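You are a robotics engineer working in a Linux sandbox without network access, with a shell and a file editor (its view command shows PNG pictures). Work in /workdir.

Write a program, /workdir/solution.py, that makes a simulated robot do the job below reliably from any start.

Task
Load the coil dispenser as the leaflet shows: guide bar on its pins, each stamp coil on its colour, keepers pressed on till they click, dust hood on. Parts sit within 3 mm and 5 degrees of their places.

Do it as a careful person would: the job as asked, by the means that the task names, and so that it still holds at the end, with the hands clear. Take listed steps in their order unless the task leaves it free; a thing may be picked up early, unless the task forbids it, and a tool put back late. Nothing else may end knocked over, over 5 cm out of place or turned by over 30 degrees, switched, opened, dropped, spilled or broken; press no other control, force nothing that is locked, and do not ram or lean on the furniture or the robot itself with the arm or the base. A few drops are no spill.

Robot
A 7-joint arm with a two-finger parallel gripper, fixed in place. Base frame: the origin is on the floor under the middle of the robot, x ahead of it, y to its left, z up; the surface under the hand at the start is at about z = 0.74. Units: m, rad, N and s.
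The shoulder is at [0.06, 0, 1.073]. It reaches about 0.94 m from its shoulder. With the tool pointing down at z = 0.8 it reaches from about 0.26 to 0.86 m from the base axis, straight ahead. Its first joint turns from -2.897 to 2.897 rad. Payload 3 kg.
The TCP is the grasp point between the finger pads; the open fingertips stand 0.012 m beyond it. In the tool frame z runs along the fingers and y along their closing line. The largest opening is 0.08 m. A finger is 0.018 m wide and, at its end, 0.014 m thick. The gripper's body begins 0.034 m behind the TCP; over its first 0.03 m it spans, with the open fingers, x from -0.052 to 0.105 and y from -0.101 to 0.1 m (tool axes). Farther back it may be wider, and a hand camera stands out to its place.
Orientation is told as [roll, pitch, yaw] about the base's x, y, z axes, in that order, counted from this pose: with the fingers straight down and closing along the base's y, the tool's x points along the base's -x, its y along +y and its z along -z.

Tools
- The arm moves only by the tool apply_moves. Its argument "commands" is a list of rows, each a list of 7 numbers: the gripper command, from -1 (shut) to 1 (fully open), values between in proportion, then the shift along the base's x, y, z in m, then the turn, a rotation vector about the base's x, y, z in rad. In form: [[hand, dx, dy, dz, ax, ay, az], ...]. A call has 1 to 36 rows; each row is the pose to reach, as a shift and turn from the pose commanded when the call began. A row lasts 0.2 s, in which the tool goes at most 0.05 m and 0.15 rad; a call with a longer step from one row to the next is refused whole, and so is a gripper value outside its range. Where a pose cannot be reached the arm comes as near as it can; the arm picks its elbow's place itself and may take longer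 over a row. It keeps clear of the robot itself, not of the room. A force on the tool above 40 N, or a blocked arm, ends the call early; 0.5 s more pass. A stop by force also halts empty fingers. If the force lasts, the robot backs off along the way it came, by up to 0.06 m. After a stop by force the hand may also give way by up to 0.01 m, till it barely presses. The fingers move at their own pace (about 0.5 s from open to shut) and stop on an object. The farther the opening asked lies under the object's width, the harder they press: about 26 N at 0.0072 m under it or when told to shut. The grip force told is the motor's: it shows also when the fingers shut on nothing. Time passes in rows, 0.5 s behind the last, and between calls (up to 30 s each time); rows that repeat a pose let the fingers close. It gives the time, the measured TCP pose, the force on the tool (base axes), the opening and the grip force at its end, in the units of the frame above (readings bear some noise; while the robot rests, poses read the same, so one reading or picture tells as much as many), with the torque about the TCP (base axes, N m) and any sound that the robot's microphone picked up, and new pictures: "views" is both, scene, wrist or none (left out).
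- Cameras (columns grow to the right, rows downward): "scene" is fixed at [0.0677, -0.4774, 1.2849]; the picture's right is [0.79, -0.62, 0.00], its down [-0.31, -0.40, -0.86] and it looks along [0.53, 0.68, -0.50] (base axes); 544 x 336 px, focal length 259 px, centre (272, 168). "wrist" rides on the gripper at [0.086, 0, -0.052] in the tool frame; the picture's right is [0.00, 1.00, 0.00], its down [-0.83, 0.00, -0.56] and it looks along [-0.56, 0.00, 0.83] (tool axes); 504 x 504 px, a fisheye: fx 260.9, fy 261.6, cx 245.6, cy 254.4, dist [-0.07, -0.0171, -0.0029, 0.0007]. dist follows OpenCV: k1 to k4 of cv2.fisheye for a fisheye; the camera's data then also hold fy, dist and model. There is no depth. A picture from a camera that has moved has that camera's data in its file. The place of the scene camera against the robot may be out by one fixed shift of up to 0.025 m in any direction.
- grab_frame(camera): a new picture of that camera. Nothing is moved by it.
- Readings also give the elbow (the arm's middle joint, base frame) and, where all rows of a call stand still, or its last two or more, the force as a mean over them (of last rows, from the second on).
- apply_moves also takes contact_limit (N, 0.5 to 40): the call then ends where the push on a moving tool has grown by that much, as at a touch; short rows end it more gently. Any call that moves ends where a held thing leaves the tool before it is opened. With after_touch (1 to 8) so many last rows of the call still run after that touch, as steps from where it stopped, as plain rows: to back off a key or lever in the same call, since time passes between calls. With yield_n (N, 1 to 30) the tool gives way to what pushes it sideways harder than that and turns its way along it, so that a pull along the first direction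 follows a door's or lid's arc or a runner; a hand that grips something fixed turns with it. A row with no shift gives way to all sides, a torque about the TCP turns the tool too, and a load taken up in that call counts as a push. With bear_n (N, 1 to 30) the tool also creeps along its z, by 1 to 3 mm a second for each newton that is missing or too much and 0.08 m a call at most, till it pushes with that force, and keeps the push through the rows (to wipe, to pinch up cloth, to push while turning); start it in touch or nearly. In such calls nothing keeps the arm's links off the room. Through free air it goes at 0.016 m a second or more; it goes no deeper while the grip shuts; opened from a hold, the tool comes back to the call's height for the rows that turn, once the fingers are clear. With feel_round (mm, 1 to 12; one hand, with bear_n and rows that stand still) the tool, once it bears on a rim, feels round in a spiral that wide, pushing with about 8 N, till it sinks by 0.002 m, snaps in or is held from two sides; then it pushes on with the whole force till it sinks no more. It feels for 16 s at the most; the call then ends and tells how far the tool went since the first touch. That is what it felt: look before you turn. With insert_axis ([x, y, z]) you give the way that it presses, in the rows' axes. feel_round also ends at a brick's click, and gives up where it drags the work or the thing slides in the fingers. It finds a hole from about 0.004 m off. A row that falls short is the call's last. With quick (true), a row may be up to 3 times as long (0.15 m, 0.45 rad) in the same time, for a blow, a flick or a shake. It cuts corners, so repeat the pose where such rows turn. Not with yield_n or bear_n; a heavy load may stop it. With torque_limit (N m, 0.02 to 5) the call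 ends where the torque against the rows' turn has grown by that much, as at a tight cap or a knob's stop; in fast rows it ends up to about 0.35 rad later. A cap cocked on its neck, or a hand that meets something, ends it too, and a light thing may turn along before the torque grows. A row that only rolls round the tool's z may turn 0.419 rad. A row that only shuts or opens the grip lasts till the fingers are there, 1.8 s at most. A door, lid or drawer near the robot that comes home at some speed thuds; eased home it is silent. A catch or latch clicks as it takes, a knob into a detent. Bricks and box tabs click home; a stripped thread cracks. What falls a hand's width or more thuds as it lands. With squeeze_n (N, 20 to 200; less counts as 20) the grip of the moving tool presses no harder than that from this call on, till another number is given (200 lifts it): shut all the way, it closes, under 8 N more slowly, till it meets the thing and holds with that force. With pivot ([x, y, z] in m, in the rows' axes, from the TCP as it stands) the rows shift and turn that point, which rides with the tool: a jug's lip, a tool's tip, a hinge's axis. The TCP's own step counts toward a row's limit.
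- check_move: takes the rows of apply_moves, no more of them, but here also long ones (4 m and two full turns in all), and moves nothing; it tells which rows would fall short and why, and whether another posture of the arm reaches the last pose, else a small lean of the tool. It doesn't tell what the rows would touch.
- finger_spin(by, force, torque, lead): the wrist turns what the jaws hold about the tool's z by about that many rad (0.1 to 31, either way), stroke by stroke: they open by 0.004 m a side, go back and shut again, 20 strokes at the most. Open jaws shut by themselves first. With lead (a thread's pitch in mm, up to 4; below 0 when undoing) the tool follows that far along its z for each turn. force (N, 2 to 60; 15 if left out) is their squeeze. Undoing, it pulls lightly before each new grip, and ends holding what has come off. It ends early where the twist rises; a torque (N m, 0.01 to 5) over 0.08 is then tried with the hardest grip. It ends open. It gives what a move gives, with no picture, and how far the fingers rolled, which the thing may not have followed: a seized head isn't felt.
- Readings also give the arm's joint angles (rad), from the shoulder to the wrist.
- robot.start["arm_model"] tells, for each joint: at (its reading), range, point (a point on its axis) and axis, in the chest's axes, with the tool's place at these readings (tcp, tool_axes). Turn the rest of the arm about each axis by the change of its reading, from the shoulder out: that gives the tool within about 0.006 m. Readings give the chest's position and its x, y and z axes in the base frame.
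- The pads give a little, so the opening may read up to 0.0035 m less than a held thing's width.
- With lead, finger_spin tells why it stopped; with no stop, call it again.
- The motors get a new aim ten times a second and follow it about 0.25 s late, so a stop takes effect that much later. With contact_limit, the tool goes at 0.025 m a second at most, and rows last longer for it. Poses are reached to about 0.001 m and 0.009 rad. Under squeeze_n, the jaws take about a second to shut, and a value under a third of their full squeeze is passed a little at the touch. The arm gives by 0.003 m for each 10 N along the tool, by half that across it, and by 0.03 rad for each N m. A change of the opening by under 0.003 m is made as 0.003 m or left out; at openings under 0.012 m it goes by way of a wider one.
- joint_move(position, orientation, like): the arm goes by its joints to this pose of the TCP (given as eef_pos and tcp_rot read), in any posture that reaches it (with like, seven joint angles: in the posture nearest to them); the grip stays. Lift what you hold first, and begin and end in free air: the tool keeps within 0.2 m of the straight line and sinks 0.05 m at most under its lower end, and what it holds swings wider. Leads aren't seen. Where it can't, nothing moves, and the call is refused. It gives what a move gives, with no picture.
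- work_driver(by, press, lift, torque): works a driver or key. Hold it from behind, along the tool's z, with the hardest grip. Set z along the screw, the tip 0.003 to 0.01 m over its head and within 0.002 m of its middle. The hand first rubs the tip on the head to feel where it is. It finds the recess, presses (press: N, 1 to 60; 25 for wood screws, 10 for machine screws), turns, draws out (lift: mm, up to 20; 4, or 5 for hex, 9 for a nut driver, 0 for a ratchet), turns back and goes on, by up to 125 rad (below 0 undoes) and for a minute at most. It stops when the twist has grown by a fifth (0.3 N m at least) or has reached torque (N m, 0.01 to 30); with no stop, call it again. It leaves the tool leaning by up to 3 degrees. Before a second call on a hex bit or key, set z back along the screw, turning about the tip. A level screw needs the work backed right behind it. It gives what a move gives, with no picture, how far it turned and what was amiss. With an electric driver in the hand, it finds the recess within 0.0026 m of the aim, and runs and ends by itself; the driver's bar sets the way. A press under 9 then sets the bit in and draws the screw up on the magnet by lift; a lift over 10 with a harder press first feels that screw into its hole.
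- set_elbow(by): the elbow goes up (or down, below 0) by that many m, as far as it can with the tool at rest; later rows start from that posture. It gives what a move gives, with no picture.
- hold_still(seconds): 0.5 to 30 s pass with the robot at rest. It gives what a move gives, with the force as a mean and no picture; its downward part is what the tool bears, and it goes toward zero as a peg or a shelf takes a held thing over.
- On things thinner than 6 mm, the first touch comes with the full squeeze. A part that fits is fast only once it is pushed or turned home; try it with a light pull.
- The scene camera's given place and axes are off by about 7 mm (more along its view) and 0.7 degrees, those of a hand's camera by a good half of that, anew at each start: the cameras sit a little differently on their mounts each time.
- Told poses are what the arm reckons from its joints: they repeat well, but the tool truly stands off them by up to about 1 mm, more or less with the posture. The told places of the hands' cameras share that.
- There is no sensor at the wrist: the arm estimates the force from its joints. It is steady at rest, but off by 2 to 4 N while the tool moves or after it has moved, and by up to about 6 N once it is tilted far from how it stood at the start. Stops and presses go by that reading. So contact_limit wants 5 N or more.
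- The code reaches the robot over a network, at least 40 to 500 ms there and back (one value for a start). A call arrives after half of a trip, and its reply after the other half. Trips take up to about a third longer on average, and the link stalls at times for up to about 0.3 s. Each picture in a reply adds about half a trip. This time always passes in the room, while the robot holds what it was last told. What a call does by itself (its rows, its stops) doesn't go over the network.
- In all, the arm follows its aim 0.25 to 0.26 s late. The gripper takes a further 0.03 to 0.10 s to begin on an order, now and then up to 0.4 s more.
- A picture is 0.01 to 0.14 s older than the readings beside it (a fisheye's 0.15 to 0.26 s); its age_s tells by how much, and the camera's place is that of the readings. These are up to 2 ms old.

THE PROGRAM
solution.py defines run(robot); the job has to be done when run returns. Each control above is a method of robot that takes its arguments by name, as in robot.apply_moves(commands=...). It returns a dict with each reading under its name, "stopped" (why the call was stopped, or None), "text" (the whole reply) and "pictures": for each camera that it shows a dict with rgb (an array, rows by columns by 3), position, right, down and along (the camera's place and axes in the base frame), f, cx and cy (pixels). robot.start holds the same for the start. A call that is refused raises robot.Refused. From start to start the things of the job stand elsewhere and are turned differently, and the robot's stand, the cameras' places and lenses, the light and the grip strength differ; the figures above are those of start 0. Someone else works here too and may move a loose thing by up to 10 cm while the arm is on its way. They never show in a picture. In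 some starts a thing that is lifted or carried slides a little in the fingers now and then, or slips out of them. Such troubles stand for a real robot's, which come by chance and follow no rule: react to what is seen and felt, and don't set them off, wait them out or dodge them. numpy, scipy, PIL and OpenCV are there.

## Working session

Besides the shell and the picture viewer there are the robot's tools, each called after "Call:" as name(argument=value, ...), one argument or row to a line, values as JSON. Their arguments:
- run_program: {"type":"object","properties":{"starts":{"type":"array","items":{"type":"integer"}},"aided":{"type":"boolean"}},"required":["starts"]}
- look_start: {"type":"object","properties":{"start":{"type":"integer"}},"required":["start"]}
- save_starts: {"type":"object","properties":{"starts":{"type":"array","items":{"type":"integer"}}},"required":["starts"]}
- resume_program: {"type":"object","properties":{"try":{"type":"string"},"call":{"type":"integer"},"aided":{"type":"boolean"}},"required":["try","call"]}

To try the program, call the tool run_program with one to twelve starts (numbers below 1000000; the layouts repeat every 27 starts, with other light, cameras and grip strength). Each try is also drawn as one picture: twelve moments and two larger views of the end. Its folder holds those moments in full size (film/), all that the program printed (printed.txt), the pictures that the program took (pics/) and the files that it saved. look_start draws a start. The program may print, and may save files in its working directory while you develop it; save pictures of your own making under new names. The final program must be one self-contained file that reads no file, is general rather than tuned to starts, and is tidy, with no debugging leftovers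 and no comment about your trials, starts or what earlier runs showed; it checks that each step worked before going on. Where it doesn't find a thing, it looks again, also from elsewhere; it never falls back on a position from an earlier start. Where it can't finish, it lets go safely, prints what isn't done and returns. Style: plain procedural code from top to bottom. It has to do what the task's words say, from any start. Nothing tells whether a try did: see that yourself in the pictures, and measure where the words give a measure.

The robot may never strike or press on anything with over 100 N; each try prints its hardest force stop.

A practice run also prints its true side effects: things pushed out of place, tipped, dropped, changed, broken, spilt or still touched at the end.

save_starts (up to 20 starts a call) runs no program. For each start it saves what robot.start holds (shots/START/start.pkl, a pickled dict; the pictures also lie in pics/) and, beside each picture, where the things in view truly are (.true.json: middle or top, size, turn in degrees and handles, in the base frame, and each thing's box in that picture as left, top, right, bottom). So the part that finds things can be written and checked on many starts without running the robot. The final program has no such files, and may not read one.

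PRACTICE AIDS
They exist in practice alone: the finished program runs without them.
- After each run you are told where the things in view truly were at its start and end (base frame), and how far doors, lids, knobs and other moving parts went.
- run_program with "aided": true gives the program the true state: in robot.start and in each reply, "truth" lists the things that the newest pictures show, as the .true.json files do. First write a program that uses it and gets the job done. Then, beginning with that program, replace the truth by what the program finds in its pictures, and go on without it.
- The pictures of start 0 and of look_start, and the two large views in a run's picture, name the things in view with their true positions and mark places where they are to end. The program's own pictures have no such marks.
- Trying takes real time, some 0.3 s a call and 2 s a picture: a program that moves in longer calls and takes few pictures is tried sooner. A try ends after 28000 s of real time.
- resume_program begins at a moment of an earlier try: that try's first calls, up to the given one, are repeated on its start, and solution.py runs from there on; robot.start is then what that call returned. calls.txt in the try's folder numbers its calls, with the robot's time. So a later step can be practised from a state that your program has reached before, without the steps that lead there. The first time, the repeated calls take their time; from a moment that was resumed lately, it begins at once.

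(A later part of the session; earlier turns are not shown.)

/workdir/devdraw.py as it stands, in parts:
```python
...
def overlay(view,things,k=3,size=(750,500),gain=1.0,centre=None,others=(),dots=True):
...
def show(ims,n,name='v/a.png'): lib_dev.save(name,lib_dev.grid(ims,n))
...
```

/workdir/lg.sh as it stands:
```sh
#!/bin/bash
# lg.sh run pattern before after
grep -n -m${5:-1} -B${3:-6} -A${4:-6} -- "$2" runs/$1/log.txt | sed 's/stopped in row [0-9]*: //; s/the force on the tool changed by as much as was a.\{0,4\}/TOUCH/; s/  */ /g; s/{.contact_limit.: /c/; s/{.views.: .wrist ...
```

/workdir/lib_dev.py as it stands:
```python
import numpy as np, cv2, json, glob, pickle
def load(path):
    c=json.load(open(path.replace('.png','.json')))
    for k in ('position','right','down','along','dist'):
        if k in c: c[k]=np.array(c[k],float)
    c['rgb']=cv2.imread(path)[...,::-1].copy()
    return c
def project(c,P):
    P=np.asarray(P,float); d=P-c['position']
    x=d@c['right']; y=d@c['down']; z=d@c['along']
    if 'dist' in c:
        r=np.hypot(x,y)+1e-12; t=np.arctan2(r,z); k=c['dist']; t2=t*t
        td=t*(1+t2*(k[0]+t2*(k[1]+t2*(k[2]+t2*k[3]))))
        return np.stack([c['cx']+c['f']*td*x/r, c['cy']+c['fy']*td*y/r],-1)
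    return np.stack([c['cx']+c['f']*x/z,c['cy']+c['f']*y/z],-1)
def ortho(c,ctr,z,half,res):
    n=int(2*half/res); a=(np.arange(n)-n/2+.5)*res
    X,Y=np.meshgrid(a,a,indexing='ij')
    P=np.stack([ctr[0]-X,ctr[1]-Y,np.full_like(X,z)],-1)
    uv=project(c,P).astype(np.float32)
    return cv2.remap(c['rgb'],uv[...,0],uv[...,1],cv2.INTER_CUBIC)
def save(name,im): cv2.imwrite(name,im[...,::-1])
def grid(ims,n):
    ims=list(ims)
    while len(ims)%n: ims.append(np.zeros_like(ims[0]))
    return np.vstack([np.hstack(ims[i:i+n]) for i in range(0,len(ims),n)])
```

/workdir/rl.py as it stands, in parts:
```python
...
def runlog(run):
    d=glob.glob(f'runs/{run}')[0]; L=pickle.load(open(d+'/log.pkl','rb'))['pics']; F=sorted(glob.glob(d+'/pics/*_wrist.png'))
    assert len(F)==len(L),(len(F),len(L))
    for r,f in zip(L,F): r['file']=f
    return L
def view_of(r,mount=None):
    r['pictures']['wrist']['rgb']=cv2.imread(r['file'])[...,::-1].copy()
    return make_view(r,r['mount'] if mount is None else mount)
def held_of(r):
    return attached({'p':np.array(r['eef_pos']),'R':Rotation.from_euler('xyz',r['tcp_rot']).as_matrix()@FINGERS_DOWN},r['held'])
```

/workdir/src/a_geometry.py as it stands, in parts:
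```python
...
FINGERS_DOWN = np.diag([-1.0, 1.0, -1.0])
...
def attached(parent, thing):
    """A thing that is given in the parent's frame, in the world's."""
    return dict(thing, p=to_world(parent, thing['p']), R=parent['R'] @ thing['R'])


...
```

Call:
run_program(
  starts=[129,130,131,132,133,134,135,136,137,143,151,141],
)

```text
start 129: the program ran to its end; ended at 371 s after 187 calls; force stops 0; side effects: none; picture: runs/028_start129/film.png
truly, at the start (base frame, m): coil dispenser base middle [0.445, 0.43, 0.766], turned -79.0 degrees; guide bar middle [0.562, 0.567, 0.745], turned 4.0 degrees; dust hood middle [0.673, 0.311, 0.774], turned 108.0 degrees; red stamp coil middle [0.431, 0.671, 0.752], turned 50.0 degrees; blue stamp coil middle [0.234, 0.577, 0.752], turned 78.0 degrees; green stamp coil middle [0.335, 0.747, 0.752], turned 178.0 degrees; coil keeper middle [0.663, 0.498, 0.746], turned -7.0 degrees; coil keeper middle [0.344, 0.528, 0.746], turned 77.0 degrees; coil keeper middle [0.379, 0.58, 0.746], turned 144.0 degrees; star type middle [0.732, 0.194, 0.752], turned -41.0 degrees
truly, at the end (base frame, m): coil dispenser base middle [0.445, 0.43, 0.766], turned -79.0 degrees; guide bar middle [0.422, 0.425, 0.763], turned 102.0 degrees; dust hood middle [0.446, 0.43, 0.786], turned 101.0 degrees; red stamp coil middle [0.442, 0.488, 0.771], turned -9.0 degrees; blue stamp coil middle [0.454, 0.431, 0.771], turned 75.0 degrees; green stamp coil middle [0.465, 0.375, 0.771], turned 118.0 degrees; coil keeper middle [0.442, 0.488, 0.789], turned 51.0 degrees; coil keeper middle [0.453, 0.431, 0.789], turned 59.0 degrees; coil keeper middle [0.465, 0.374, 0.789], turned 149.0 degrees
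red coil: the fingers did not close on it properly
red coil: it slipped out of the fingers
green coil: it slipped out of the fingers
The dispenser is loaded.
calls 186 pics 48 real 469s cpu 69s

start 130: the program ran to its end; ended at 245 s after 137 calls; force stops 0; side effects: none; picture: runs/028_start130/film.png
truly, at the start (base frame, m): coil dispenser base middle [0.647, 0.088, 0.766], turned -92.0 degrees; guide bar middle [0.76, 0.009, 0.745], turned -63.0 degrees; dust hood middle [0.698, -0.17, 0.774], turned -150.0 degrees; red stamp coil middle [0.712, 0.379, 0.752], turned 5.0 degrees; blue stamp coil middle [0.756, 0.305, 0.752], turned -179.0 degrees; green stamp coil middle [0.743, 0.177, 0.752], turned 166.0 degrees; coil keeper middle [0.71, 0.241, 0.746], turned -79.0 degrees; coil keeper middle [0.546, 0.081, 0.746], turned -135.0 degrees; coil keeper middle [0.553, 0.205, 0.746], turned 136.0 degrees
truly, at the end (base frame, m): coil dispenser base middle [0.647, 0.088, 0.766], turned -92.0 degrees; guide bar middle [0.624, 0.089, 0.763], turned -92.0 degrees; dust hood middle [0.648, 0.088, 0.786], turned -92.0 degrees; red stamp coil middle [0.658, 0.146, 0.771], turned 7.0 degrees; blue stamp coil middle [0.655, 0.087, 0.771], turned 178.0 degrees; green stamp coil middle [0.653, 0.03, 0.771], turned -144.0 degrees; coil keeper middle [0.658, 0.146, 0.789], turned -79.0 degrees; coil keeper middle [0.653, 0.03, 0.789], turned -84.0 degrees; coil keeper middle [0.655, 0.088, 0.789], turned 134.0 degrees; star type middle [0.605, -0.28, 0.752], turned -86.0 degrees
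The dispenser is loaded.
calls 135 pics 34 real 444s cpu 68s

start 131: the program ran to its end; ended at 305 s after 145 calls; force stops 0; side effects: none; picture: runs/028_start131/film.png
truly, at the start (base frame, m): coil dispenser base middle [0.542, -0.037, 0.766], turned -7.0 degrees; guide bar middle [0.669, -0.222, 0.745], turned 178.0 degrees; dust hood middle [0.677, -0.363, 0.774], turned 179.0 degrees; red stamp coil middle [0.617, -0.155, 0.752], turned -169.0 degrees; blue stamp coil middle [0.651, 0.152, 0.752], turned -173.0 degrees; green stamp coil middle [0.702, 0.07, 0.752], turned 120.0 degrees; coil keeper middle [0.754, 0.235, 0.746], turned 165.0 degrees; coil keeper middle [0.687, -0.079, 0.746], turned -85.0 degrees; coil keeper middle [0.592, 0.079, 0.746], turned -20.0 degrees; star type middle [0.605, -0.43, 0.752], turned -86.0 degrees
truly, at the end (base frame, m): coil dispenser base middle [0.542, -0.037, 0.766], turned -7.0 degrees; guide bar middle [0.539, -0.06, 0.763], turned 173.0 degrees; dust hood middle [0.542, -0.037, 0.786], turned 172.0 degrees; red stamp coil middle [0.486, -0.022, 0.771], turned -168.0 degrees; blue stamp coil middle [0.543, -0.029, 0.771], turned -173.0 degrees; green stamp coil middle [0.601, -0.036, 0.771], turned 120.0 degrees; coil keeper middle [0.485, -0.021, 0.789], turned 165.0 degrees; coil keeper middle [0.543, -0.029, 0.789], turned -91.0 degrees; coil keeper middle [0.6, -0.036, 0.789], turned -64.0 degrees
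The dispenser is loaded.
calls 144 pics 35 real 416s cpu 55s

start 132: the program ran to its end; ended at 282 s after 146 calls; force stops 0; side effects: none; picture: runs/028_start132/film.png
truly, at the start (base frame, m): coil dispenser base middle [0.559, -0.09, 0.766], turned -176.0 degrees; guide bar middle [0.719, -0.029, 0.745], turned -97.0 degrees; dust hood middle [0.588, -0.242, 0.774], turned 20.0 degrees; red stamp coil middle [0.528, 0.209, 0.752], turned 166.0 degrees; blue stamp coil middle [0.576, 0.092, 0.752], turned -39.0 degrees; green stamp coil middle [0.77, 0.112, 0.752], turned 28.0 degrees; coil keeper middle [0.849, 0.215, 0.746], turned -110.0 degrees; coil keeper middle [0.682, 0.097, 0.746], turned -107.0 degrees; coil keeper middle [0.783, -0.165, 0.746], turned -63.0 degrees; star type middle [0.605, -0.38, 0.752], turned -86.0 degrees
truly, at the end (base frame, m): coil dispenser base middle [0.559, -0.09, 0.766], turned -176.0 degrees; guide bar middle [0.557, -0.067, 0.763], turned 4.0 degrees; dust hood middle [0.559, -0.09, 0.786], turned 5.0 degrees; red stamp coil middle [0.618, -0.094, 0.771], turned 164.0 degrees; blue stamp coil middle [0.56, -0.098, 0.771], turned -42.0 degrees; green stamp coil middle [0.502, -0.103, 0.771], turned 24.0 degrees; coil keeper middle [0.502, -0.103, 0.789], turned -61.0 degrees; coil keeper middle [0.56, -0.098, 0.789], turned -106.0 degrees; coil keeper middle [0.618, -0.094, 0.789], turned -43.0 degrees; star type middle [0.605, -0.38, 0.752], turned -86.0 degrees; letter l type middle [0.665, -0.38, 0.752], turned 88.0 degrees
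truly, parts that move: slop pail handle turns from 93 (shut) to -93 (open) degrees: 93 at the start, 93 to 93 on the way, 93 at the end
The dispenser is loaded.
calls 145 pics 36 real 393s cpu 50s

start 133: the program ran to its end; ended at 291 s after 157 calls; force stops 0; side effects: none; picture: runs/028_start133/film.png
truly, at the start (base frame, m): coil dispenser base middle [0.515, -0.051, 0.766], turned 72.0 degrees; guide bar middle [0.777, 0.061, 0.745], turned -80.0 degrees; dust hood middle [0.703, -0.25, 0.774], turned 12.0 degrees; red stamp coil middle [0.605, 0.17, 0.752], turned -135.0 degrees; blue stamp coil middle [0.706, 0.185, 0.752], turned 55.0 degrees; green stamp coil middle [0.576, 0.319, 0.752], turned -180.0 degrees; coil keeper middle [0.648, -0.148, 0.746], turned 31.0 degrees; coil keeper middle [0.725, 0.323, 0.746], turned 115.0 degrees; coil keeper middle [0.574, 0.09, 0.746], turned -142.0 degrees
truly, at the end (base frame, m): coil dispenser base middle [0.446, -0.068, 0.766], turned 76.0 degrees; guide bar middle [0.469, -0.074, 0.763], turned -104.0 degrees; dust hood middle [0.446, -0.069, 0.786], turned 76.0 degrees; red stamp coil middle [0.425, -0.122, 0.771], turned -134.0 degrees; blue stamp coil middle [0.438, -0.067, 0.771], turned 57.0 degrees; green stamp coil middle [0.452, -0.01, 0.771], turned -133.0 degrees; coil keeper middle [0.452, -0.01, 0.789], turned -22.0 degrees; coil keeper middle [0.424, -0.122, 0.789], turned -2.0 degrees; coil keeper middle [0.438, -0.066, 0.789], turned -145.0 degrees; star type middle [0.605, -0.38, 0.752], turned -86.0 degrees; letter l type middle [0.665, -0.38, 0.752], turned 88.0 degrees
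The dispenser is loaded.
calls 155 pics 38 real 467s cpu 73s

start 134: the program ran to its end; ended at 252 s after 131 calls; force stops 0; side effects: none; picture: runs/028_start134/film.png
truly, at the start (base frame, m): coil dispenser base middle [0.359, -0.381, 0.766], turned 60.0 degrees; guide bar middle [0.421, -0.563, 0.745], turned -39.0 degrees; dust hood middle [0.267, -0.584, 0.774], turned -67.0 degrees; red stamp coil middle [0.471, -0.533, 0.752], turned 51.0 degrees; blue stamp coil middle [0.529, -0.491, 0.752], turned -118.0 degrees; green stamp coil middle [0.619, -0.372, 0.752], turned -100.0 degrees; coil keeper middle [0.521, -0.375, 0.746], turned 56.0 degrees; coil keeper middle [0.506, -0.216, 0.746], turned 116.0 degrees; coil keeper middle [0.687, -0.408, 0.746], turned -160.0 degrees; star type middle [0.159, -0.697, 0.752], turned -131.0 degrees; letter l type middle [0.202, -0.739, 0.752], turned 43.0 degrees; letter r type middle [0.113, -0.742, 0.752], turned 43.0 degrees
truly, at the end (base frame, m): coil dispenser base middle [0.359, -0.381, 0.766], turned 60.0 degrees; guide bar middle [0.38, -0.393, 0.763], turned -120.0 degrees; dust hood middle [0.36, -0.382, 0.786], turned -120.0 degrees; red stamp coil middle [0.323, -0.428, 0.771], turned 126.0 degrees; blue stamp coil middle [0.352, -0.378, 0.771], turned -118.0 degrees; green stamp coil middle [0.382, -0.328, 0.771], turned -101.0 degrees; coil keeper middle [0.382, -0.327, 0.789], turned 55.0 degrees; coil keeper middle [0.352, -0.377, 0.789], turned 115.0 degrees; coil keeper middle [0.323, -0.427, 0.789], turned -161.0 degrees
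The dispenser is loaded.
calls 129 pics 34 real 398s cpu 55s

start 135: the program ran to its end; ended at 347 s after 170 calls; force stops 0; side effects: none; picture: runs/028_start135/film.png
truly, at the start (base frame, m): coil dispenser base middle [0.581, -0.037, 0.766], turned -98.0 degrees; guide bar middle [0.491, 0.135, 0.745], turned -14.0 degrees; dust hood middle [0.528, -0.229, 0.774], turned 161.0 degrees; red stamp coil middle [0.73, 0.271, 0.752], turned 146.0 degrees; blue stamp coil middle [0.681, -0.061, 0.752], turned 15.0 degrees; green stamp coil middle [0.777, 0.032, 0.752], turned -135.0 degrees; coil keeper middle [0.6, 0.27, 0.746], turned -58.0 degrees; coil keeper middle [0.712, 0.1, 0.746], turned 112.0 degrees; coil keeper middle [0.838, 0.238, 0.746], turned 116.0 degrees
truly, at the end (base frame, m): coil dispenser base middle [0.582, -0.037, 0.766], turned -98.0 degrees; guide bar middle [0.558, -0.033, 0.763], turned -98.0 degrees; dust hood middle [0.582, -0.037, 0.786], turned 82.0 degrees; red stamp coil middle [0.598, 0.019, 0.771], turned 103.0 degrees; blue stamp coil middle [0.59, -0.038, 0.771], turned 44.0 degrees; green stamp coil middle [0.582, -0.096, 0.771], turned -84.0 degrees; coil keeper middle [0.589, -0.038, 0.789], turned -53.0 degrees; coil keeper middle [0.581, -0.095, 0.789], turned 110.0 degrees; coil keeper middle [0.598, 0.019, 0.789], turned -9.0 degrees; star type middle [0.605, -0.38, 0.752], turned -86.0 degrees
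red coil: it slipped out of the fingers
red keeper: the fingers did not close on it properly
The dispenser is loaded.
calls 167 pics 42 real 453s cpu 68s

start 136: the program ran to its end; ended at 342 s after 169 calls; force stops 0; side effects: none; picture: runs/028_start136/film.png
truly, at the start (base frame, m): coil dispenser base middle [0.464, 0.348, 0.766], turned -133.0 degrees; guide bar middle [0.679, 0.4, 0.745], turned 179.0 degrees; dust hood middle [0.693, 0.233, 0.774], turned 39.0 degrees; red stamp coil middle [0.403, 0.726, 0.752], turned 97.0 degrees; blue stamp coil middle [0.378, 0.401, 0.752], turned -144.0 degrees; green stamp coil middle [0.417, 0.546, 0.752], turned -56.0 degrees; coil keeper middle [0.619, 0.482, 0.746], turned -136.0 degrees; coil keeper middle [0.441, 0.64, 0.746], turned 12.0 degrees; coil keeper middle [0.502, 0.651, 0.746], turned -44.0 degrees
truly, at the end (base frame, m): coil dispenser base middle [0.464, 0.348, 0.766], turned -133.0 degrees; guide bar middle [0.447, 0.365, 0.763], turned -133.0 degrees; dust hood middle [0.465, 0.348, 0.786], turned 47.0 degrees; red stamp coil middle [0.509, 0.386, 0.771], turned 84.0 degrees; blue stamp coil middle [0.469, 0.343, 0.771], turned -126.0 degrees; green stamp coil middle [0.431, 0.301, 0.771], turned -54.0 degrees; coil keeper middle [0.43, 0.3, 0.789], turned -135.0 degrees; coil keeper middle [0.509, 0.385, 0.789], turned 15.0 degrees; coil keeper middle [0.47, 0.343, 0.789], turned -42.0 degrees
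The dispenser is loaded.
calls 165 pics 37 real 438s cpu 57s

start 137: the program ran to its end; ended at 278 s after 151 calls; force stops 0; side effects: none; picture: runs/028_start137/film.png
truly, at the start (base frame, m): coil dispenser base middle [0.558, 0.448, 0.766], turned -44.0 degrees; guide bar middle [0.46, 0.354, 0.745], turned -12.0 degrees; dust hood middle [0.687, 0.235, 0.774], turned -131.0 degrees; red stamp coil middle [0.349, 0.54, 0.752], turned 97.0 degrees; blue stamp coil middle [0.419, 0.607, 0.752], turned 119.0 degrees; green stamp coil middle [0.347, 0.667, 0.752], turned -28.0 degrees; coil keeper middle [0.414, 0.507, 0.746], turned -13.0 degrees; coil keeper middle [0.568, 0.55, 0.746], turned 16.0 degrees; coil keeper middle [0.371, 0.452, 0.746], turned 60.0 degrees
truly, at the end (base frame, m): coil dispenser base middle [0.558, 0.448, 0.766], turned -44.0 degrees; guide bar middle [0.542, 0.432, 0.763], turned -44.0 degrees; dust hood middle [0.559, 0.449, 0.786], turned -44.0 degrees; red stamp coil middle [0.522, 0.495, 0.771], turned 99.0 degrees; blue stamp coil middle [0.563, 0.455, 0.771], turned 121.0 degrees; green stamp coil middle [0.605, 0.414, 0.771], turned -42.0 degrees; coil keeper middle [0.564, 0.454, 0.789], turned -12.0 degrees; coil keeper middle [0.522, 0.494, 0.789], turned -88.0 degrees; coil keeper middle [0.606, 0.414, 0.789], turned 61.0 degrees
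The dispenser is loaded.
calls 149 pics 37 real 406s cpu 52s

start 143: the program ran to its end; ended at 306 s after 168 calls; force stops 0; side effects: none; picture: runs/028_start143/film.png
truly, at the start (base frame, m): coil dispenser base middle [0.6, -0.105, 0.766], turned 175.0 degrees; guide bar middle [0.781, -0.034, 0.745], turned 76.0 degrees; dust hood middle [0.701, -0.246, 0.774], turned -5.0 degrees; red stamp coil middle [0.602, 0.022, 0.752], turned -179.0 degrees; blue stamp coil middle [0.606, 0.189, 0.752], turned -172.0 degrees; green stamp coil middle [0.876, 0.269, 0.752], turned -127.0 degrees; coil keeper middle [0.792, 0.287, 0.746], turned 114.0 degrees; coil keeper middle [0.608, 0.098, 0.746], turned -148.0 degrees; coil keeper middle [0.704, 0.102, 0.746], turned -108.0 degrees; star type middle [0.605, -0.38, 0.752], turned -86.0 degrees; letter l type middle [0.665, -0.38, 0.752], turned 88.0 degrees; letter r type middle [0.605, -0.445, 0.752], turned 88.0 degrees
truly, at the end (base frame, m): coil dispenser base middle [0.6, -0.105, 0.766], turned 175.0 degrees; guide bar middle [0.602, -0.081, 0.763], turned 175.0 degrees; dust hood middle [0.6, -0.105, 0.786], turned -5.0 degrees; red stamp coil middle [0.657, -0.118, 0.771], turned -176.0 degrees; blue stamp coil middle [0.599, -0.113, 0.771], turned -169.0 degrees; green stamp coil middle [0.542, -0.108, 0.771], turned -116.0 degrees; coil keeper middle [0.599, -0.113, 0.789], turned 41.0 degrees; coil keeper middle [0.541, -0.108, 0.789], turned -145.0 degrees; coil keeper middle [0.657, -0.118, 0.789], turned -107.0 degrees; star type middle [0.605, -0.38, 0.752], turned -86.0 degrees; letter l type middle [0.665, -0.38, 0.752], turned 88.0 degrees; figure nine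 type middle [0.725, -0.38, 0.752], turned -85.0 degrees
blue keeper: the fingers did not close on it properly
The dispenser is loaded.
calls 166 pics 39 real 414s cpu 53s

start 151: the program ran to its end; ended at 558 s after 245 calls; force stops 0; side effects: none; picture: runs/028_start151/film.png
truly, at the start (base frame, m): coil dispenser base middle [0.54, 0.481, 0.766], turned -48.0 degrees; guide bar middle [0.587, 0.556, 0.745], turned 133.0 degrees; dust hood middle [0.579, 0.258, 0.774], turned -129.0 degrees; red stamp coil middle [0.443, 0.388, 0.752], turned -121.0 degrees; blue stamp coil middle [0.309, 0.671, 0.752], turned 108.0 degrees; green stamp coil middle [0.289, 0.452, 0.752], turned -108.0 degrees; coil keeper middle [0.461, 0.665, 0.746], turned -4.0 degrees; coil keeper middle [0.488, 0.77, 0.746], turned -156.0 degrees; coil keeper middle [0.41, 0.457, 0.746], turned -66.0 degrees
truly, at the end (base frame, m): coil dispenser base middle [0.539, 0.478, 0.766], turned -48.0 degrees; guide bar middle [0.522, 0.462, 0.763], turned 132.0 degrees; dust hood middle [0.54, 0.478, 0.786], turned -48.0 degrees; red stamp coil middle [0.507, 0.526, 0.771], turned -124.0 degrees; blue stamp coil middle [0.544, 0.483, 0.771], turned 106.0 degrees; green stamp coil middle [0.584, 0.44, 0.771], turned -111.0 degrees; coil keeper middle [0.506, 0.526, 0.789], turned -7.0 degrees; coil keeper middle [0.545, 0.483, 0.789], turned 120.0 degrees; coil keeper middle [0.583, 0.44, 0.789], turned -92.0 degrees
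bar: it slipped out of the fingers
blue keeper: it did not click
The dispenser is loaded.
calls 242 pics 53 real 582s cpu 115s

start 141: the program ran to its end; ended at 329 s after 174 calls; force stops 0; side effects: none; picture: runs/028_start141/film.png
truly, at the start (base frame, m): coil dispenser base middle [0.684, 0.009, 0.766], turned -100.0 degrees; guide bar middle [0.788, 0.01, 0.745], turned -86.0 degrees; dust hood middle [0.663, -0.196, 0.774], turned 149.0 degrees; red stamp coil middle [0.694, 0.368, 0.752], turned 23.0 degrees; blue stamp coil middle [0.862, 0.327, 0.752], turned -149.0 degrees; green stamp coil middle [0.569, 0.259, 0.752], turned 106.0 degrees; coil keeper middle [0.7, 0.171, 0.746], turned 79.0 degrees; coil keeper middle [0.531, 0.164, 0.746], turned 71.0 degrees; coil keeper middle [0.725, 0.255, 0.746], turned 40.0 degrees; star type middle [0.605, -0.33, 0.752], turned -86.0 degrees
truly, at the end (base frame, m): coil dispenser base middle [0.586, 0.015, 0.766], turned -116.0 degrees; guide bar middle [0.564, 0.025, 0.763], turned -116.0 degrees; dust hood middle [0.586, 0.014, 0.786], turned 64.0 degrees; red stamp coil middle [0.618, 0.063, 0.771], turned 50.0 degrees; blue stamp coil middle [0.593, 0.011, 0.771], turned 102.0 degrees; green stamp coil middle [0.568, -0.041, 0.771], turned 109.0 degrees; coil keeper middle [0.593, 0.011, 0.789], turned 76.0 degrees; coil keeper middle [0.567, -0.041, 0.789], turned 68.0 degrees; coil keeper middle [0.618, 0.063, 0.789], turned 36.0 degrees; star type middle [0.605, -0.33, 0.752], turned -86.0 degrees
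The dispenser is loaded.
calls 172 pics 41 real 469s cpu 76s
```

```bash
cd /workdir; W=170 ./lg.sh 028_start151 "did not click" 22 14 1; echo ------; W=170 ./lg.sh 028_start143 "did not close" 12 10 1
```

```text
403- fit keeper (542.9 485.1 806.6) yaw 132.0 m0.74 n35 s0.32 d[ 2.6 -0.1 0.6] r[-0. 1.9 0. ] 
404- fit base (539.0 477.8 739.9) yaw -48.2 m0.72 n281 s0.39 d[-0.3 -0.1 -0.1] r[-0. 0. -0.2] 
405- plan_seat blue keeper: [549.0 478.3 814.6 | 0.1 -0.9 131.8] (0.0s)
406- #175 t433 1 rows -> [548.9 478.7 841.6 | -0.1 -0.8 131.6] err 0.5 F[-2.4 0.4 -0.2] w21.1 q3 0.43 q5 -0.38
407- #176 t434 1 rows  -> [549.3 478.4 841.6 | -0.1 -0.8 131.6] err 0.4 F[-2.4 0.6 0.3] w21.1 pic41 q3 0.43 q5 -0.38
408- track_held 
409- fit keeper (544.8 484.1 809.5) yaw 131.6 m0.69 n36 s0.32 d[ 1. -0.2 -0.5] r[-0. 0.1 -0. ] 
410- fit keeper (542.9 486.2 807.1) yaw 131.6 m0.67 n39 s0.32 d[ 3.9 -0.2 1.1] r[-0. 0. -0.] 
411- fit keeper (546.1 483.0 801.6) yaw 131.6 m0.54 n48 s0.32 d[-0.7 -0.5 -0.4] r[ 0.1 -0.1 0. ] 
412- fit keeper (543.8 485.2 798.4) yaw 131.6 m0.54 n49 s0.32 d[ 2.5 -0.2 0.4] r[0.1 0.6 0. ] 
413- fit base (538.9 477.6 740.0) yaw -48.1 m0.71 n297 s0.39 d[ 0.1 -0.1 -0. ] r[-0. 0. 0.] 
414- plan_seat blue keeper: [549.5 477.3 815.1 | 0.1 -1.0 131.9] (0.0s)
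415- #177 t435 1 rows -> [549.5 477.2 842.3 | -0.1 -0.8 131.6] err 0.5 F[-2.5 1.4 0. ] w21.1 q3 0.43 q5 -0.38
416- #178 t437 6 rows c8} -> [549.1 477.3 813.5 | 0.0 -1.1 132.0] err 0.5 F[-5. -1.4 2.9] w21.1 q3 0.41 q5 -0.39
417- #179 t438 1 rows -> [549.1 476.9 813.3 | 0.1 -1.3 132.1] err 0.5 F[-3.4 -1.4 2.8] w21.1 q3 0.41 q5 -0.39
418- press_home 
419- #180 t440 8 rows {'bear_n': 16} -> [550.0 478.1 805.5 | -0.2 -1.3 132.1] err 8.1 F[-3. -3.7 15.1] w21.1 q3 0.41 q5 -0.40
420- #181 t441 1 rows -> [549.6 478.1 805.8 | -0.1 -1.2 132.1] err 0.5 F[-1.3 -1.2 6.9] w21.1 q3 0.41 q5 -0.40
421- #182 t443 8 rows {'bear_n': 23} -> [551.2 477.4 803.4 | -0.3 -1.3 132.1] err 2.6 F[-2.5 -6.2 21.1] w21.1 q3 0.41 q5 -0.40
422- #183 t444 1 rows -> [550.9 477.2 803.5 | -0.2 -1.2 132.0] err 0.4 F[-0.6 -2.6 10.6] w21.1 q3 0.41 q5 -0.40
423- #184 t446 8 rows {'bear_n': 30} -> [552.1 476.8 800.2 | -0.5 -1.1 132.1] err 3.4 F[-3.6 -8.4 29.1] w21.0 q3 0.40 q5 -0.41
424- #185 t447 1 rows -> [551.9 476.7 800.4 | -0.3 -1.1 132.0] err 0.4 F[ 0.9 -4.6 14.9] w21.0 q3 0.40 q5 -0.41
425: !! RuntimeError('it did not click')
426- !! RuntimeError('it did not click')
427- #186 t448 2 rows -> [548.3 477.8 835.0 | 0.1 -1.3 132.1] err 8.0 F[-1.5 -1.3 0.4] w21.0 q3 0.43 q5 -0.38
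428- set_down blue keeper
429- plan_set_down : [459.7 369.8 772.1 | 0.0 -1.0 153.4] (1.3s)
430- #187 t451 4 rows -> [459.8 369.7 841.9 | 0.2 -0.5 153.3] err 0.6 F[-0.4 -1.1 2.8] w21.0 q3 0.56 q5 -0.41
431- #188 t455 16 rows c8} -> [460.1 369.5 762.4 | -0.3 -0.6 153.2] err 0.7 F[-1.6 -0.8 3.3] w21.0 q3 0.42 q5 -0.56
432- #189 t456 1 rows -> [460.0 369.5 762.6 | -0.3 -0.6 153.2] err 0.2 F[-1.9 -0.7 3.4] w21.0 q3 0.42 q5 -0.56
433- #190 t457 1 rows -> [460.0 369.5 762.6 | -0.3 -0.6 153.2] err 0.2 F[-1.7 -0.8 3.4] w31.0 q3 0.42 q5 -0.56
434- #191 t458 3 rows -> [459.6 369.2 836.6 | -0.3 -0.6 153.2] err 0.8 F[-0.9 -0.5 0.5] w31.0 q3 0.56 q5 -0.43
435- untwist_arm 
436- #192 t462 16 rows -> [388.2 345.6 969.9 | 0.1 0.0 41.7] err 0.3 F[ 0.4 -0.6 0. ] w31.0 q3 0.53 q5 0.06
437- pick_up blue keeper
438- locate blue keeper
439- #193 t467 14 rows -> [388.1 345.8 899.7 | 0.1 -11.4 -44.3] err 0.5 F[-2.4 -2.1 4.1] w31.0 q3 0.38 q5 -0.40
------
230-load blue keeper
231- untwist_arm 
232- pick_up blue keeper
233- plan_grasp : [789.2 287.0 756.9 | 0.0 -20.0 7.5] w31 final False gap 44.5 (0.5s)
234- #111 t221 11 rows -> [789.0 286.1 842.0 | 0.0 -20.0 7.3] err 1.0 F[ 1.4 0.2 -2.1] w30.9 q3 0.07 q5 -0.27 SILL 35 (model 29)
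235- #112 t222 1 rows  -> [789.0 286.5 842.1 | 0.0 -20.1 7.3] err 0.5 F[ 1.1 0.2 -0.9] w30.9 pic28 q3 0.07 q5 -0.27 SILL 36 (model 29)
236- fit keeper (791.3 286.4 740.0) yaw 0.0 m0.87 n48 s0.33 d[-0.4 -0.9 -0. ] r[ 0. 0. -0.] 
237- plan_grasp : [788.9 286.1 756.9 | 0.0 -20.0 7.5] w31 final False gap 45.3 (0.4s)
238- #113 t223 1 rows -> [789.3 285.6 842.1 | 0.0 -20.1 7.3] err 0.8 F[ 0.9 -0.5 -0.4] w30.9 q3 0.07 q5 -0.27 SILL 37 (model 30)
239- #114 t228 18 rows c9} -> [789.2 285.5 757.2 | 0.0 -20.1 7.4] err 0.8 F[-0.1 -0.4 -0.5] w30.9 q3 0.04 q5 -0.28
240- #115 t228 1 rows -> [789.0 286.4 757.1 | 0.0 -20.1 7.3] err 0.5 F[ 1.2 1.5 -1.3] w0.0 q3 0.04 q5 -0.28
241- #116 t230 1 rows -> [789.0 286.4 757.1 | 0.0 -20.1 7.3] err 0.4 F[ 1.2 1.5 -1.3] w30.9 q3 0.04 q5 -0.28
242: !! RuntimeError('the fingers did not close on it properly')
243- #117 t231 4 rows -> [788.5 286.1 839.8 | 0.0 -20.1 7.3] err 0.7 F[ 0.4 -0.3 -2.1] w30.9 q3 0.06 q5 -0.27 SILL 37 (model 31)
244- untwist_arm 
245- pick_up blue keeper
246- plan_grasp : [790.4 284.2 756.9 | 0.0 -20.0 67.5] w31 final False gap 25.0 (0.5s)
247- #118 t232 1 rows -> [788.6 286.1 839.7 | 0.0 -20.1 7.3] err 0.1 F[ 0.3 -0.4 -2. ] w30.9 q3 0.06 q5 -0.27 SILL 36 (model 31)
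248- #119 t235 9 rows -> [721.0 190.5 841.7 | -0.0 -15.0 67.4] err 0.5 F[-0.6 -0.2 0.3] w30.9 q3 0.59 q5 -0.33
249- #120 t236 3 rows -> [790.7 283.3 842.0 | -0.2 -19.8 67.4] err 1.1 F[ 1.3 -1.2 -0.3] w30.9 q3 0.58 q5 -0.32
250- #121 t237 1 rows  -> [790.4 283.8 841.9 | -0.3 -20.0 67.4] err 0.4 F[-1.2 0. -0.8] w30.9 pic29 q3 0.58 q5 -0.32
251- fit keeper (791.3 283.0 740.0) yaw 0.0 m0.16 n48 s0.33 d[-0. -3.4 -0. ] r[ 0. -0. 0.] 
252- find blue keeper: keeper (731.6 238.2 739.9) yaw -0.0 m0.93 n48 s0.30 (0.3s)
```

```bash
cd /workdir && sed -n 383,403p runs/028_start151/log.txt | cut -c1-150; cat rl.py | head -40; ls runs/028_start151/pics | sed -n 38,46p
```

```text
      #169 t426 15 rows  -> [544.9 482.1 824.0 | 0.0 0.3 131.9] err 0.7 F[-2.7 -0.5  0.5] w21.1    q3 0.41 q5 -0.41
      #170 t427 1 rows {'views': 'wrist'} -> [545.3 481.9 824.0 | 0.0 0.3 132.0] err 0.5 F[-2.7 -0.6  0.4] w21.1    pic38 q3 0.41 q5 -0.41
      track_held 
        fit keeper (544.9 482.2 809.3) yaw 132.0 m0.72 n23 s0.32 d[ 0.5  0.1 -0.2] r[-0.   1.1  0. ] 
        fit keeper (543.2 484.1 807.5) yaw 132.0 m0.74 n23 s0.32 d[3.1 0.1 2. ] r[-0. -0. -0.] 
      fit base (539.1 477.7 740.0) yaw -48.0 m0.75 n263 s0.39 d[-0.9  0.7  0. ] r[-0.  -0.   0.1] 
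      plan_seat blue keeper: [547.2 480.8 799.5 | 0.0 0.0 132.0] (0.0s)
      #171 t428 1 rows  -> [548.1 480.4 826.7 | 0.2 -0.2 132.0] err 1.1 F[-3.9  0.   0.2] w21.1    q3 0.41 q5 -0.40
      #172 t429 1 rows {'views': 'wrist'} -> [547.9 480.6 826.6 | 0.2 -0.1 132.0] err 0.6 F[-3.7 -0.1  0.5] w21.1    pic39 q3 0.41 q5 -0.40
      track_held 
        fit keeper (545.3 483.3 810.3) yaw 132.0 m0.64 n23 s0.32 d[ 0.6 -0.   0.2] r[-0.   2.2  0. ] 
        fit keeper (543.9 484.8 807.6) yaw 132.0 m0.53 n23 s0.32 d[2.7 0.1 1.5] r[-0.  -0.2 -0. ] 
        fit keeper (547.7 480.7 800.8) yaw 132.0 m0.58 n33 s0.32 d[-2.9 -0.1 -1.3] r[-0.  -0.9 -0. ] 
        fit keeper (545.7 483.0 798.3) yaw 132.0 m0.65 n34 s0.32 d[ 0.1 -0.1  0.2] r[-0. -1.  0.] 
      fit base (539.2 477.6 739.9) yaw -48.0 m0.73 n253 s0.39 d[ 0.1 -0.  -0.1] r[-0. -0.  0.] 
      plan_seat blue keeper: [546.9 480.9 811.4 | 0.0 1.0 132.0] (0.0s)
      #173 t431 1 rows  -> [546.3 481.2 838.5 | 0.3 1.0 132.0] err 0.7 F[-2.6 -1.2  0.5] w21.1    q3 0.41 q5 -0.40
      #174 t431 1 rows {'views': 'wrist'} -> [546.3 481.2 838.4 | 0.2 1.0 132.0] err 0.5 F[-2.8 -1.1  0.6] w21.1    pic40 q3 0.41 q5 -0.40
      track_held 
        fit keeper (545.5 482.9 809.5) yaw 132.0 m0.65 n35 s0.32 d[-0.9 -0.5 -0.5] r[0.  1.3 0. ] 
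        fit keeper (542.9 485.1 806.6) yaw 132.0 m0.74 n35 s0.32 d[ 2.6 -0.1  0.6] r[-0.   1.9  0. ] 
from sol import *
from devdraw import *
import pickle,glob
def runlog(run):
    d=glob.glob(f'runs/{run}')[0]; L=pickle.load(open(d+'/log.pkl','rb'))['pics']; F=sorted(glob.glob(d+'/pics/*_wrist.png'))
    assert len(F)==len(L),(len(F),len(L))
    for r,f in zip(L,F): r['file']=f
    return L
def view_of(r,mount=None):
    r['pictures']['wrist']['rgb']=cv2.imread(r['file'])[...,::-1].copy()
    return make_view(r,r['mount'] if mount is None else mount)
def held_of(r):
    return attached({'p':np.array(r['eef_pos']),'R':Rotation.from_euler('xyz',r['tcp_rot']).as_matrix()@FINGERS_DOWN},r['held'])
087_wrist.png
090_wrist.json
090_wrist.png
092_wrist.json
092_wrist.png
094_wrist.json
094_wrist.png
097_wrist.json
097_wrist.png
```

```bash
cd /workdir && cat devdraw.py | head -40; sed -n 372,383p runs/028_start151/log.txt | cut -c1-150
```

```text
from sol import *
import lib_dev
def overlay(view,things,k=3,size=(750,500),gain=1.0,centre=None,others=(),dots=True):
    im=np.clip(cv2.resize(view['image'],None,fx=k,fy=k,interpolation=cv2.INTER_CUBIC)*gain,0,255).astype(np.uint8); U=[]
    for th in things:
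        eye=to_local(th,view['camera']['p'])
        P=to_world(th,np.vstack([outline(s,eye)[0] for s in th['solids'] if s['edges']])); P=P[in_sight(view,P,[th,*others])]
        uv=project(view,P); U.append(uv)
        if dots:
            for u in uv: cv2.circle(im,tuple(np.round(((u+.5)*k-.5)*16).astype(int)),16,(255,255,0),-1,cv2.LINE_AA,4)
    U=np.vstack(U)
    if size is None: return im
    c=(U.min(0)+U.max(0))/2 if centre is None else np.array(centre)
    return cv2.getRectSubPix(im,size,tuple(np.round(c*k).astype(float)))
def show(ims,n,name='v/a.png'): lib_dev.save(name,lib_dev.grid(ims,n))
def scatter(x,y,c=None,size=(420,320),label=''):
    im=np.full((size[1],size[0],3),255,np.uint8); x=np.array(x,float); y=np.array(y,float)
    c=np.zeros(len(x)) if c is None else np.array(c,float); col=cv2.applyColorMap(np.uint8(255*(c-c.min())/(np.ptp(c)+1e-9)),cv2.COLORMAP_JET).reshape(-1,3)[:,::-1]
    fx=lambda v:int(30+(v-x.min())/np.ptp(x)*(size[0]-40)); fy=lambda v:int(size[1]-20-(v-y.min())/np.ptp(y)*(size[1]-40))
    cv2.line(im,(0,fy(0)),(size[0],fy(0)),(200,200,200)); cv2.line(im,(fx(0),0),(fx(0),size[1]),(200,200,200))
    for a,b,k in zip(x,y,col): cv2.circle(im,(fx(a),fy(b)),2,k.tolist(),-1)
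    cv2.putText(im,'%s x %.3g..%.3g y %.3g..%.3g'%(label,x.min(),x.max(),y.min(),y.max()),(5,12),0,.42,(0,0,0))
    return im
    #164 t415 6 rows  -> [416.3 688.9 839.4 | -0.5 0.2 242.2] err 0.7 F[-1.8  0.2  1.9] w31.0    q3 0.69 q5 -0.68
    #165 t416 1 rows {'views': 'wrist'} -> [416.0 689.4 839.6 | -0.2 0.4 242.1] err 0.5 F[-1.5  0.4  1.7] w31.0    pic37 q3 0.69 q5 -0.69
    fit keeper (416.0 689.4 740.0) yaw -117.8 m0.91 n49 s0.32 d[-0.2  0.  -0. ] r[-0.  0. -0.] 
    fit base (539.3 476.5 739.9) yaw -48.1 m0.81 n326 s0.39 d[ 1.3 -0.8 -0.1] r[-0. -0. -0.] 
    plan_grasp : [416.0 689.4 754.5 | 0.0 0.0 242.2] w31 final True gap 40.3 (0.0s)
    #166 t420 18 rows {'contact_limit': 9} -> [415.3 689.4 754.2 | -0.1 -0.2 242.2] err 0.8 F[-3.2 -1.5  3.4] w31.0    q3 0.64 q5 -0.71
    #167 t421 1 rows  -> [415.4 689.4 754.3 | -0.1 -0.2 242.1] err 0.5 F[-3.  -1.6  3.2] w21.1    q3 0.64 q5 -0.71
    #168 t423 3 rows  -> [415.4 689.7 825.3 | -0.2 -0.2 242.2] err 0.8 F[-2.9 -0.9  1. ] w21.1    q3 0.67 q5 -0.68
  mount blue keeper
    line_up blue keeper
      plan_seat blue keeper: [545.2 481.9 797.5 | 0.0 0.0 131.9] (0.0s)
      #169 t426 15 rows  -> [544.9 482.1 824.0 | 0.0 0.3 131.9] err 0.7 F[-2.7 -0.5  0.5] w21.1    q3 0.41 q5 -0.41
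```

```bash
cd /workdir && cat > t_tmp.py <<'EOF'
from rl import *
L=runlog('028_start151')
ims=[]
for i in (38,39,40,41):
    r=L[i]; v=view_of(r); h=held_of(L[38]) if i==38 else attached({'p':np.array(r['eef_pos']),'R':Rotation.from_euler('xyz',r['tcp_rot']).as_matrix()@FINGERS_DOWN},L[38]['held'])
    ims.append(overlay(v,[h],k=5,size=(480,480)))
show(ims,4)
EOF
OMP_NUM_THREADS=1 python t_tmp.py
```

```text
(no output)
```

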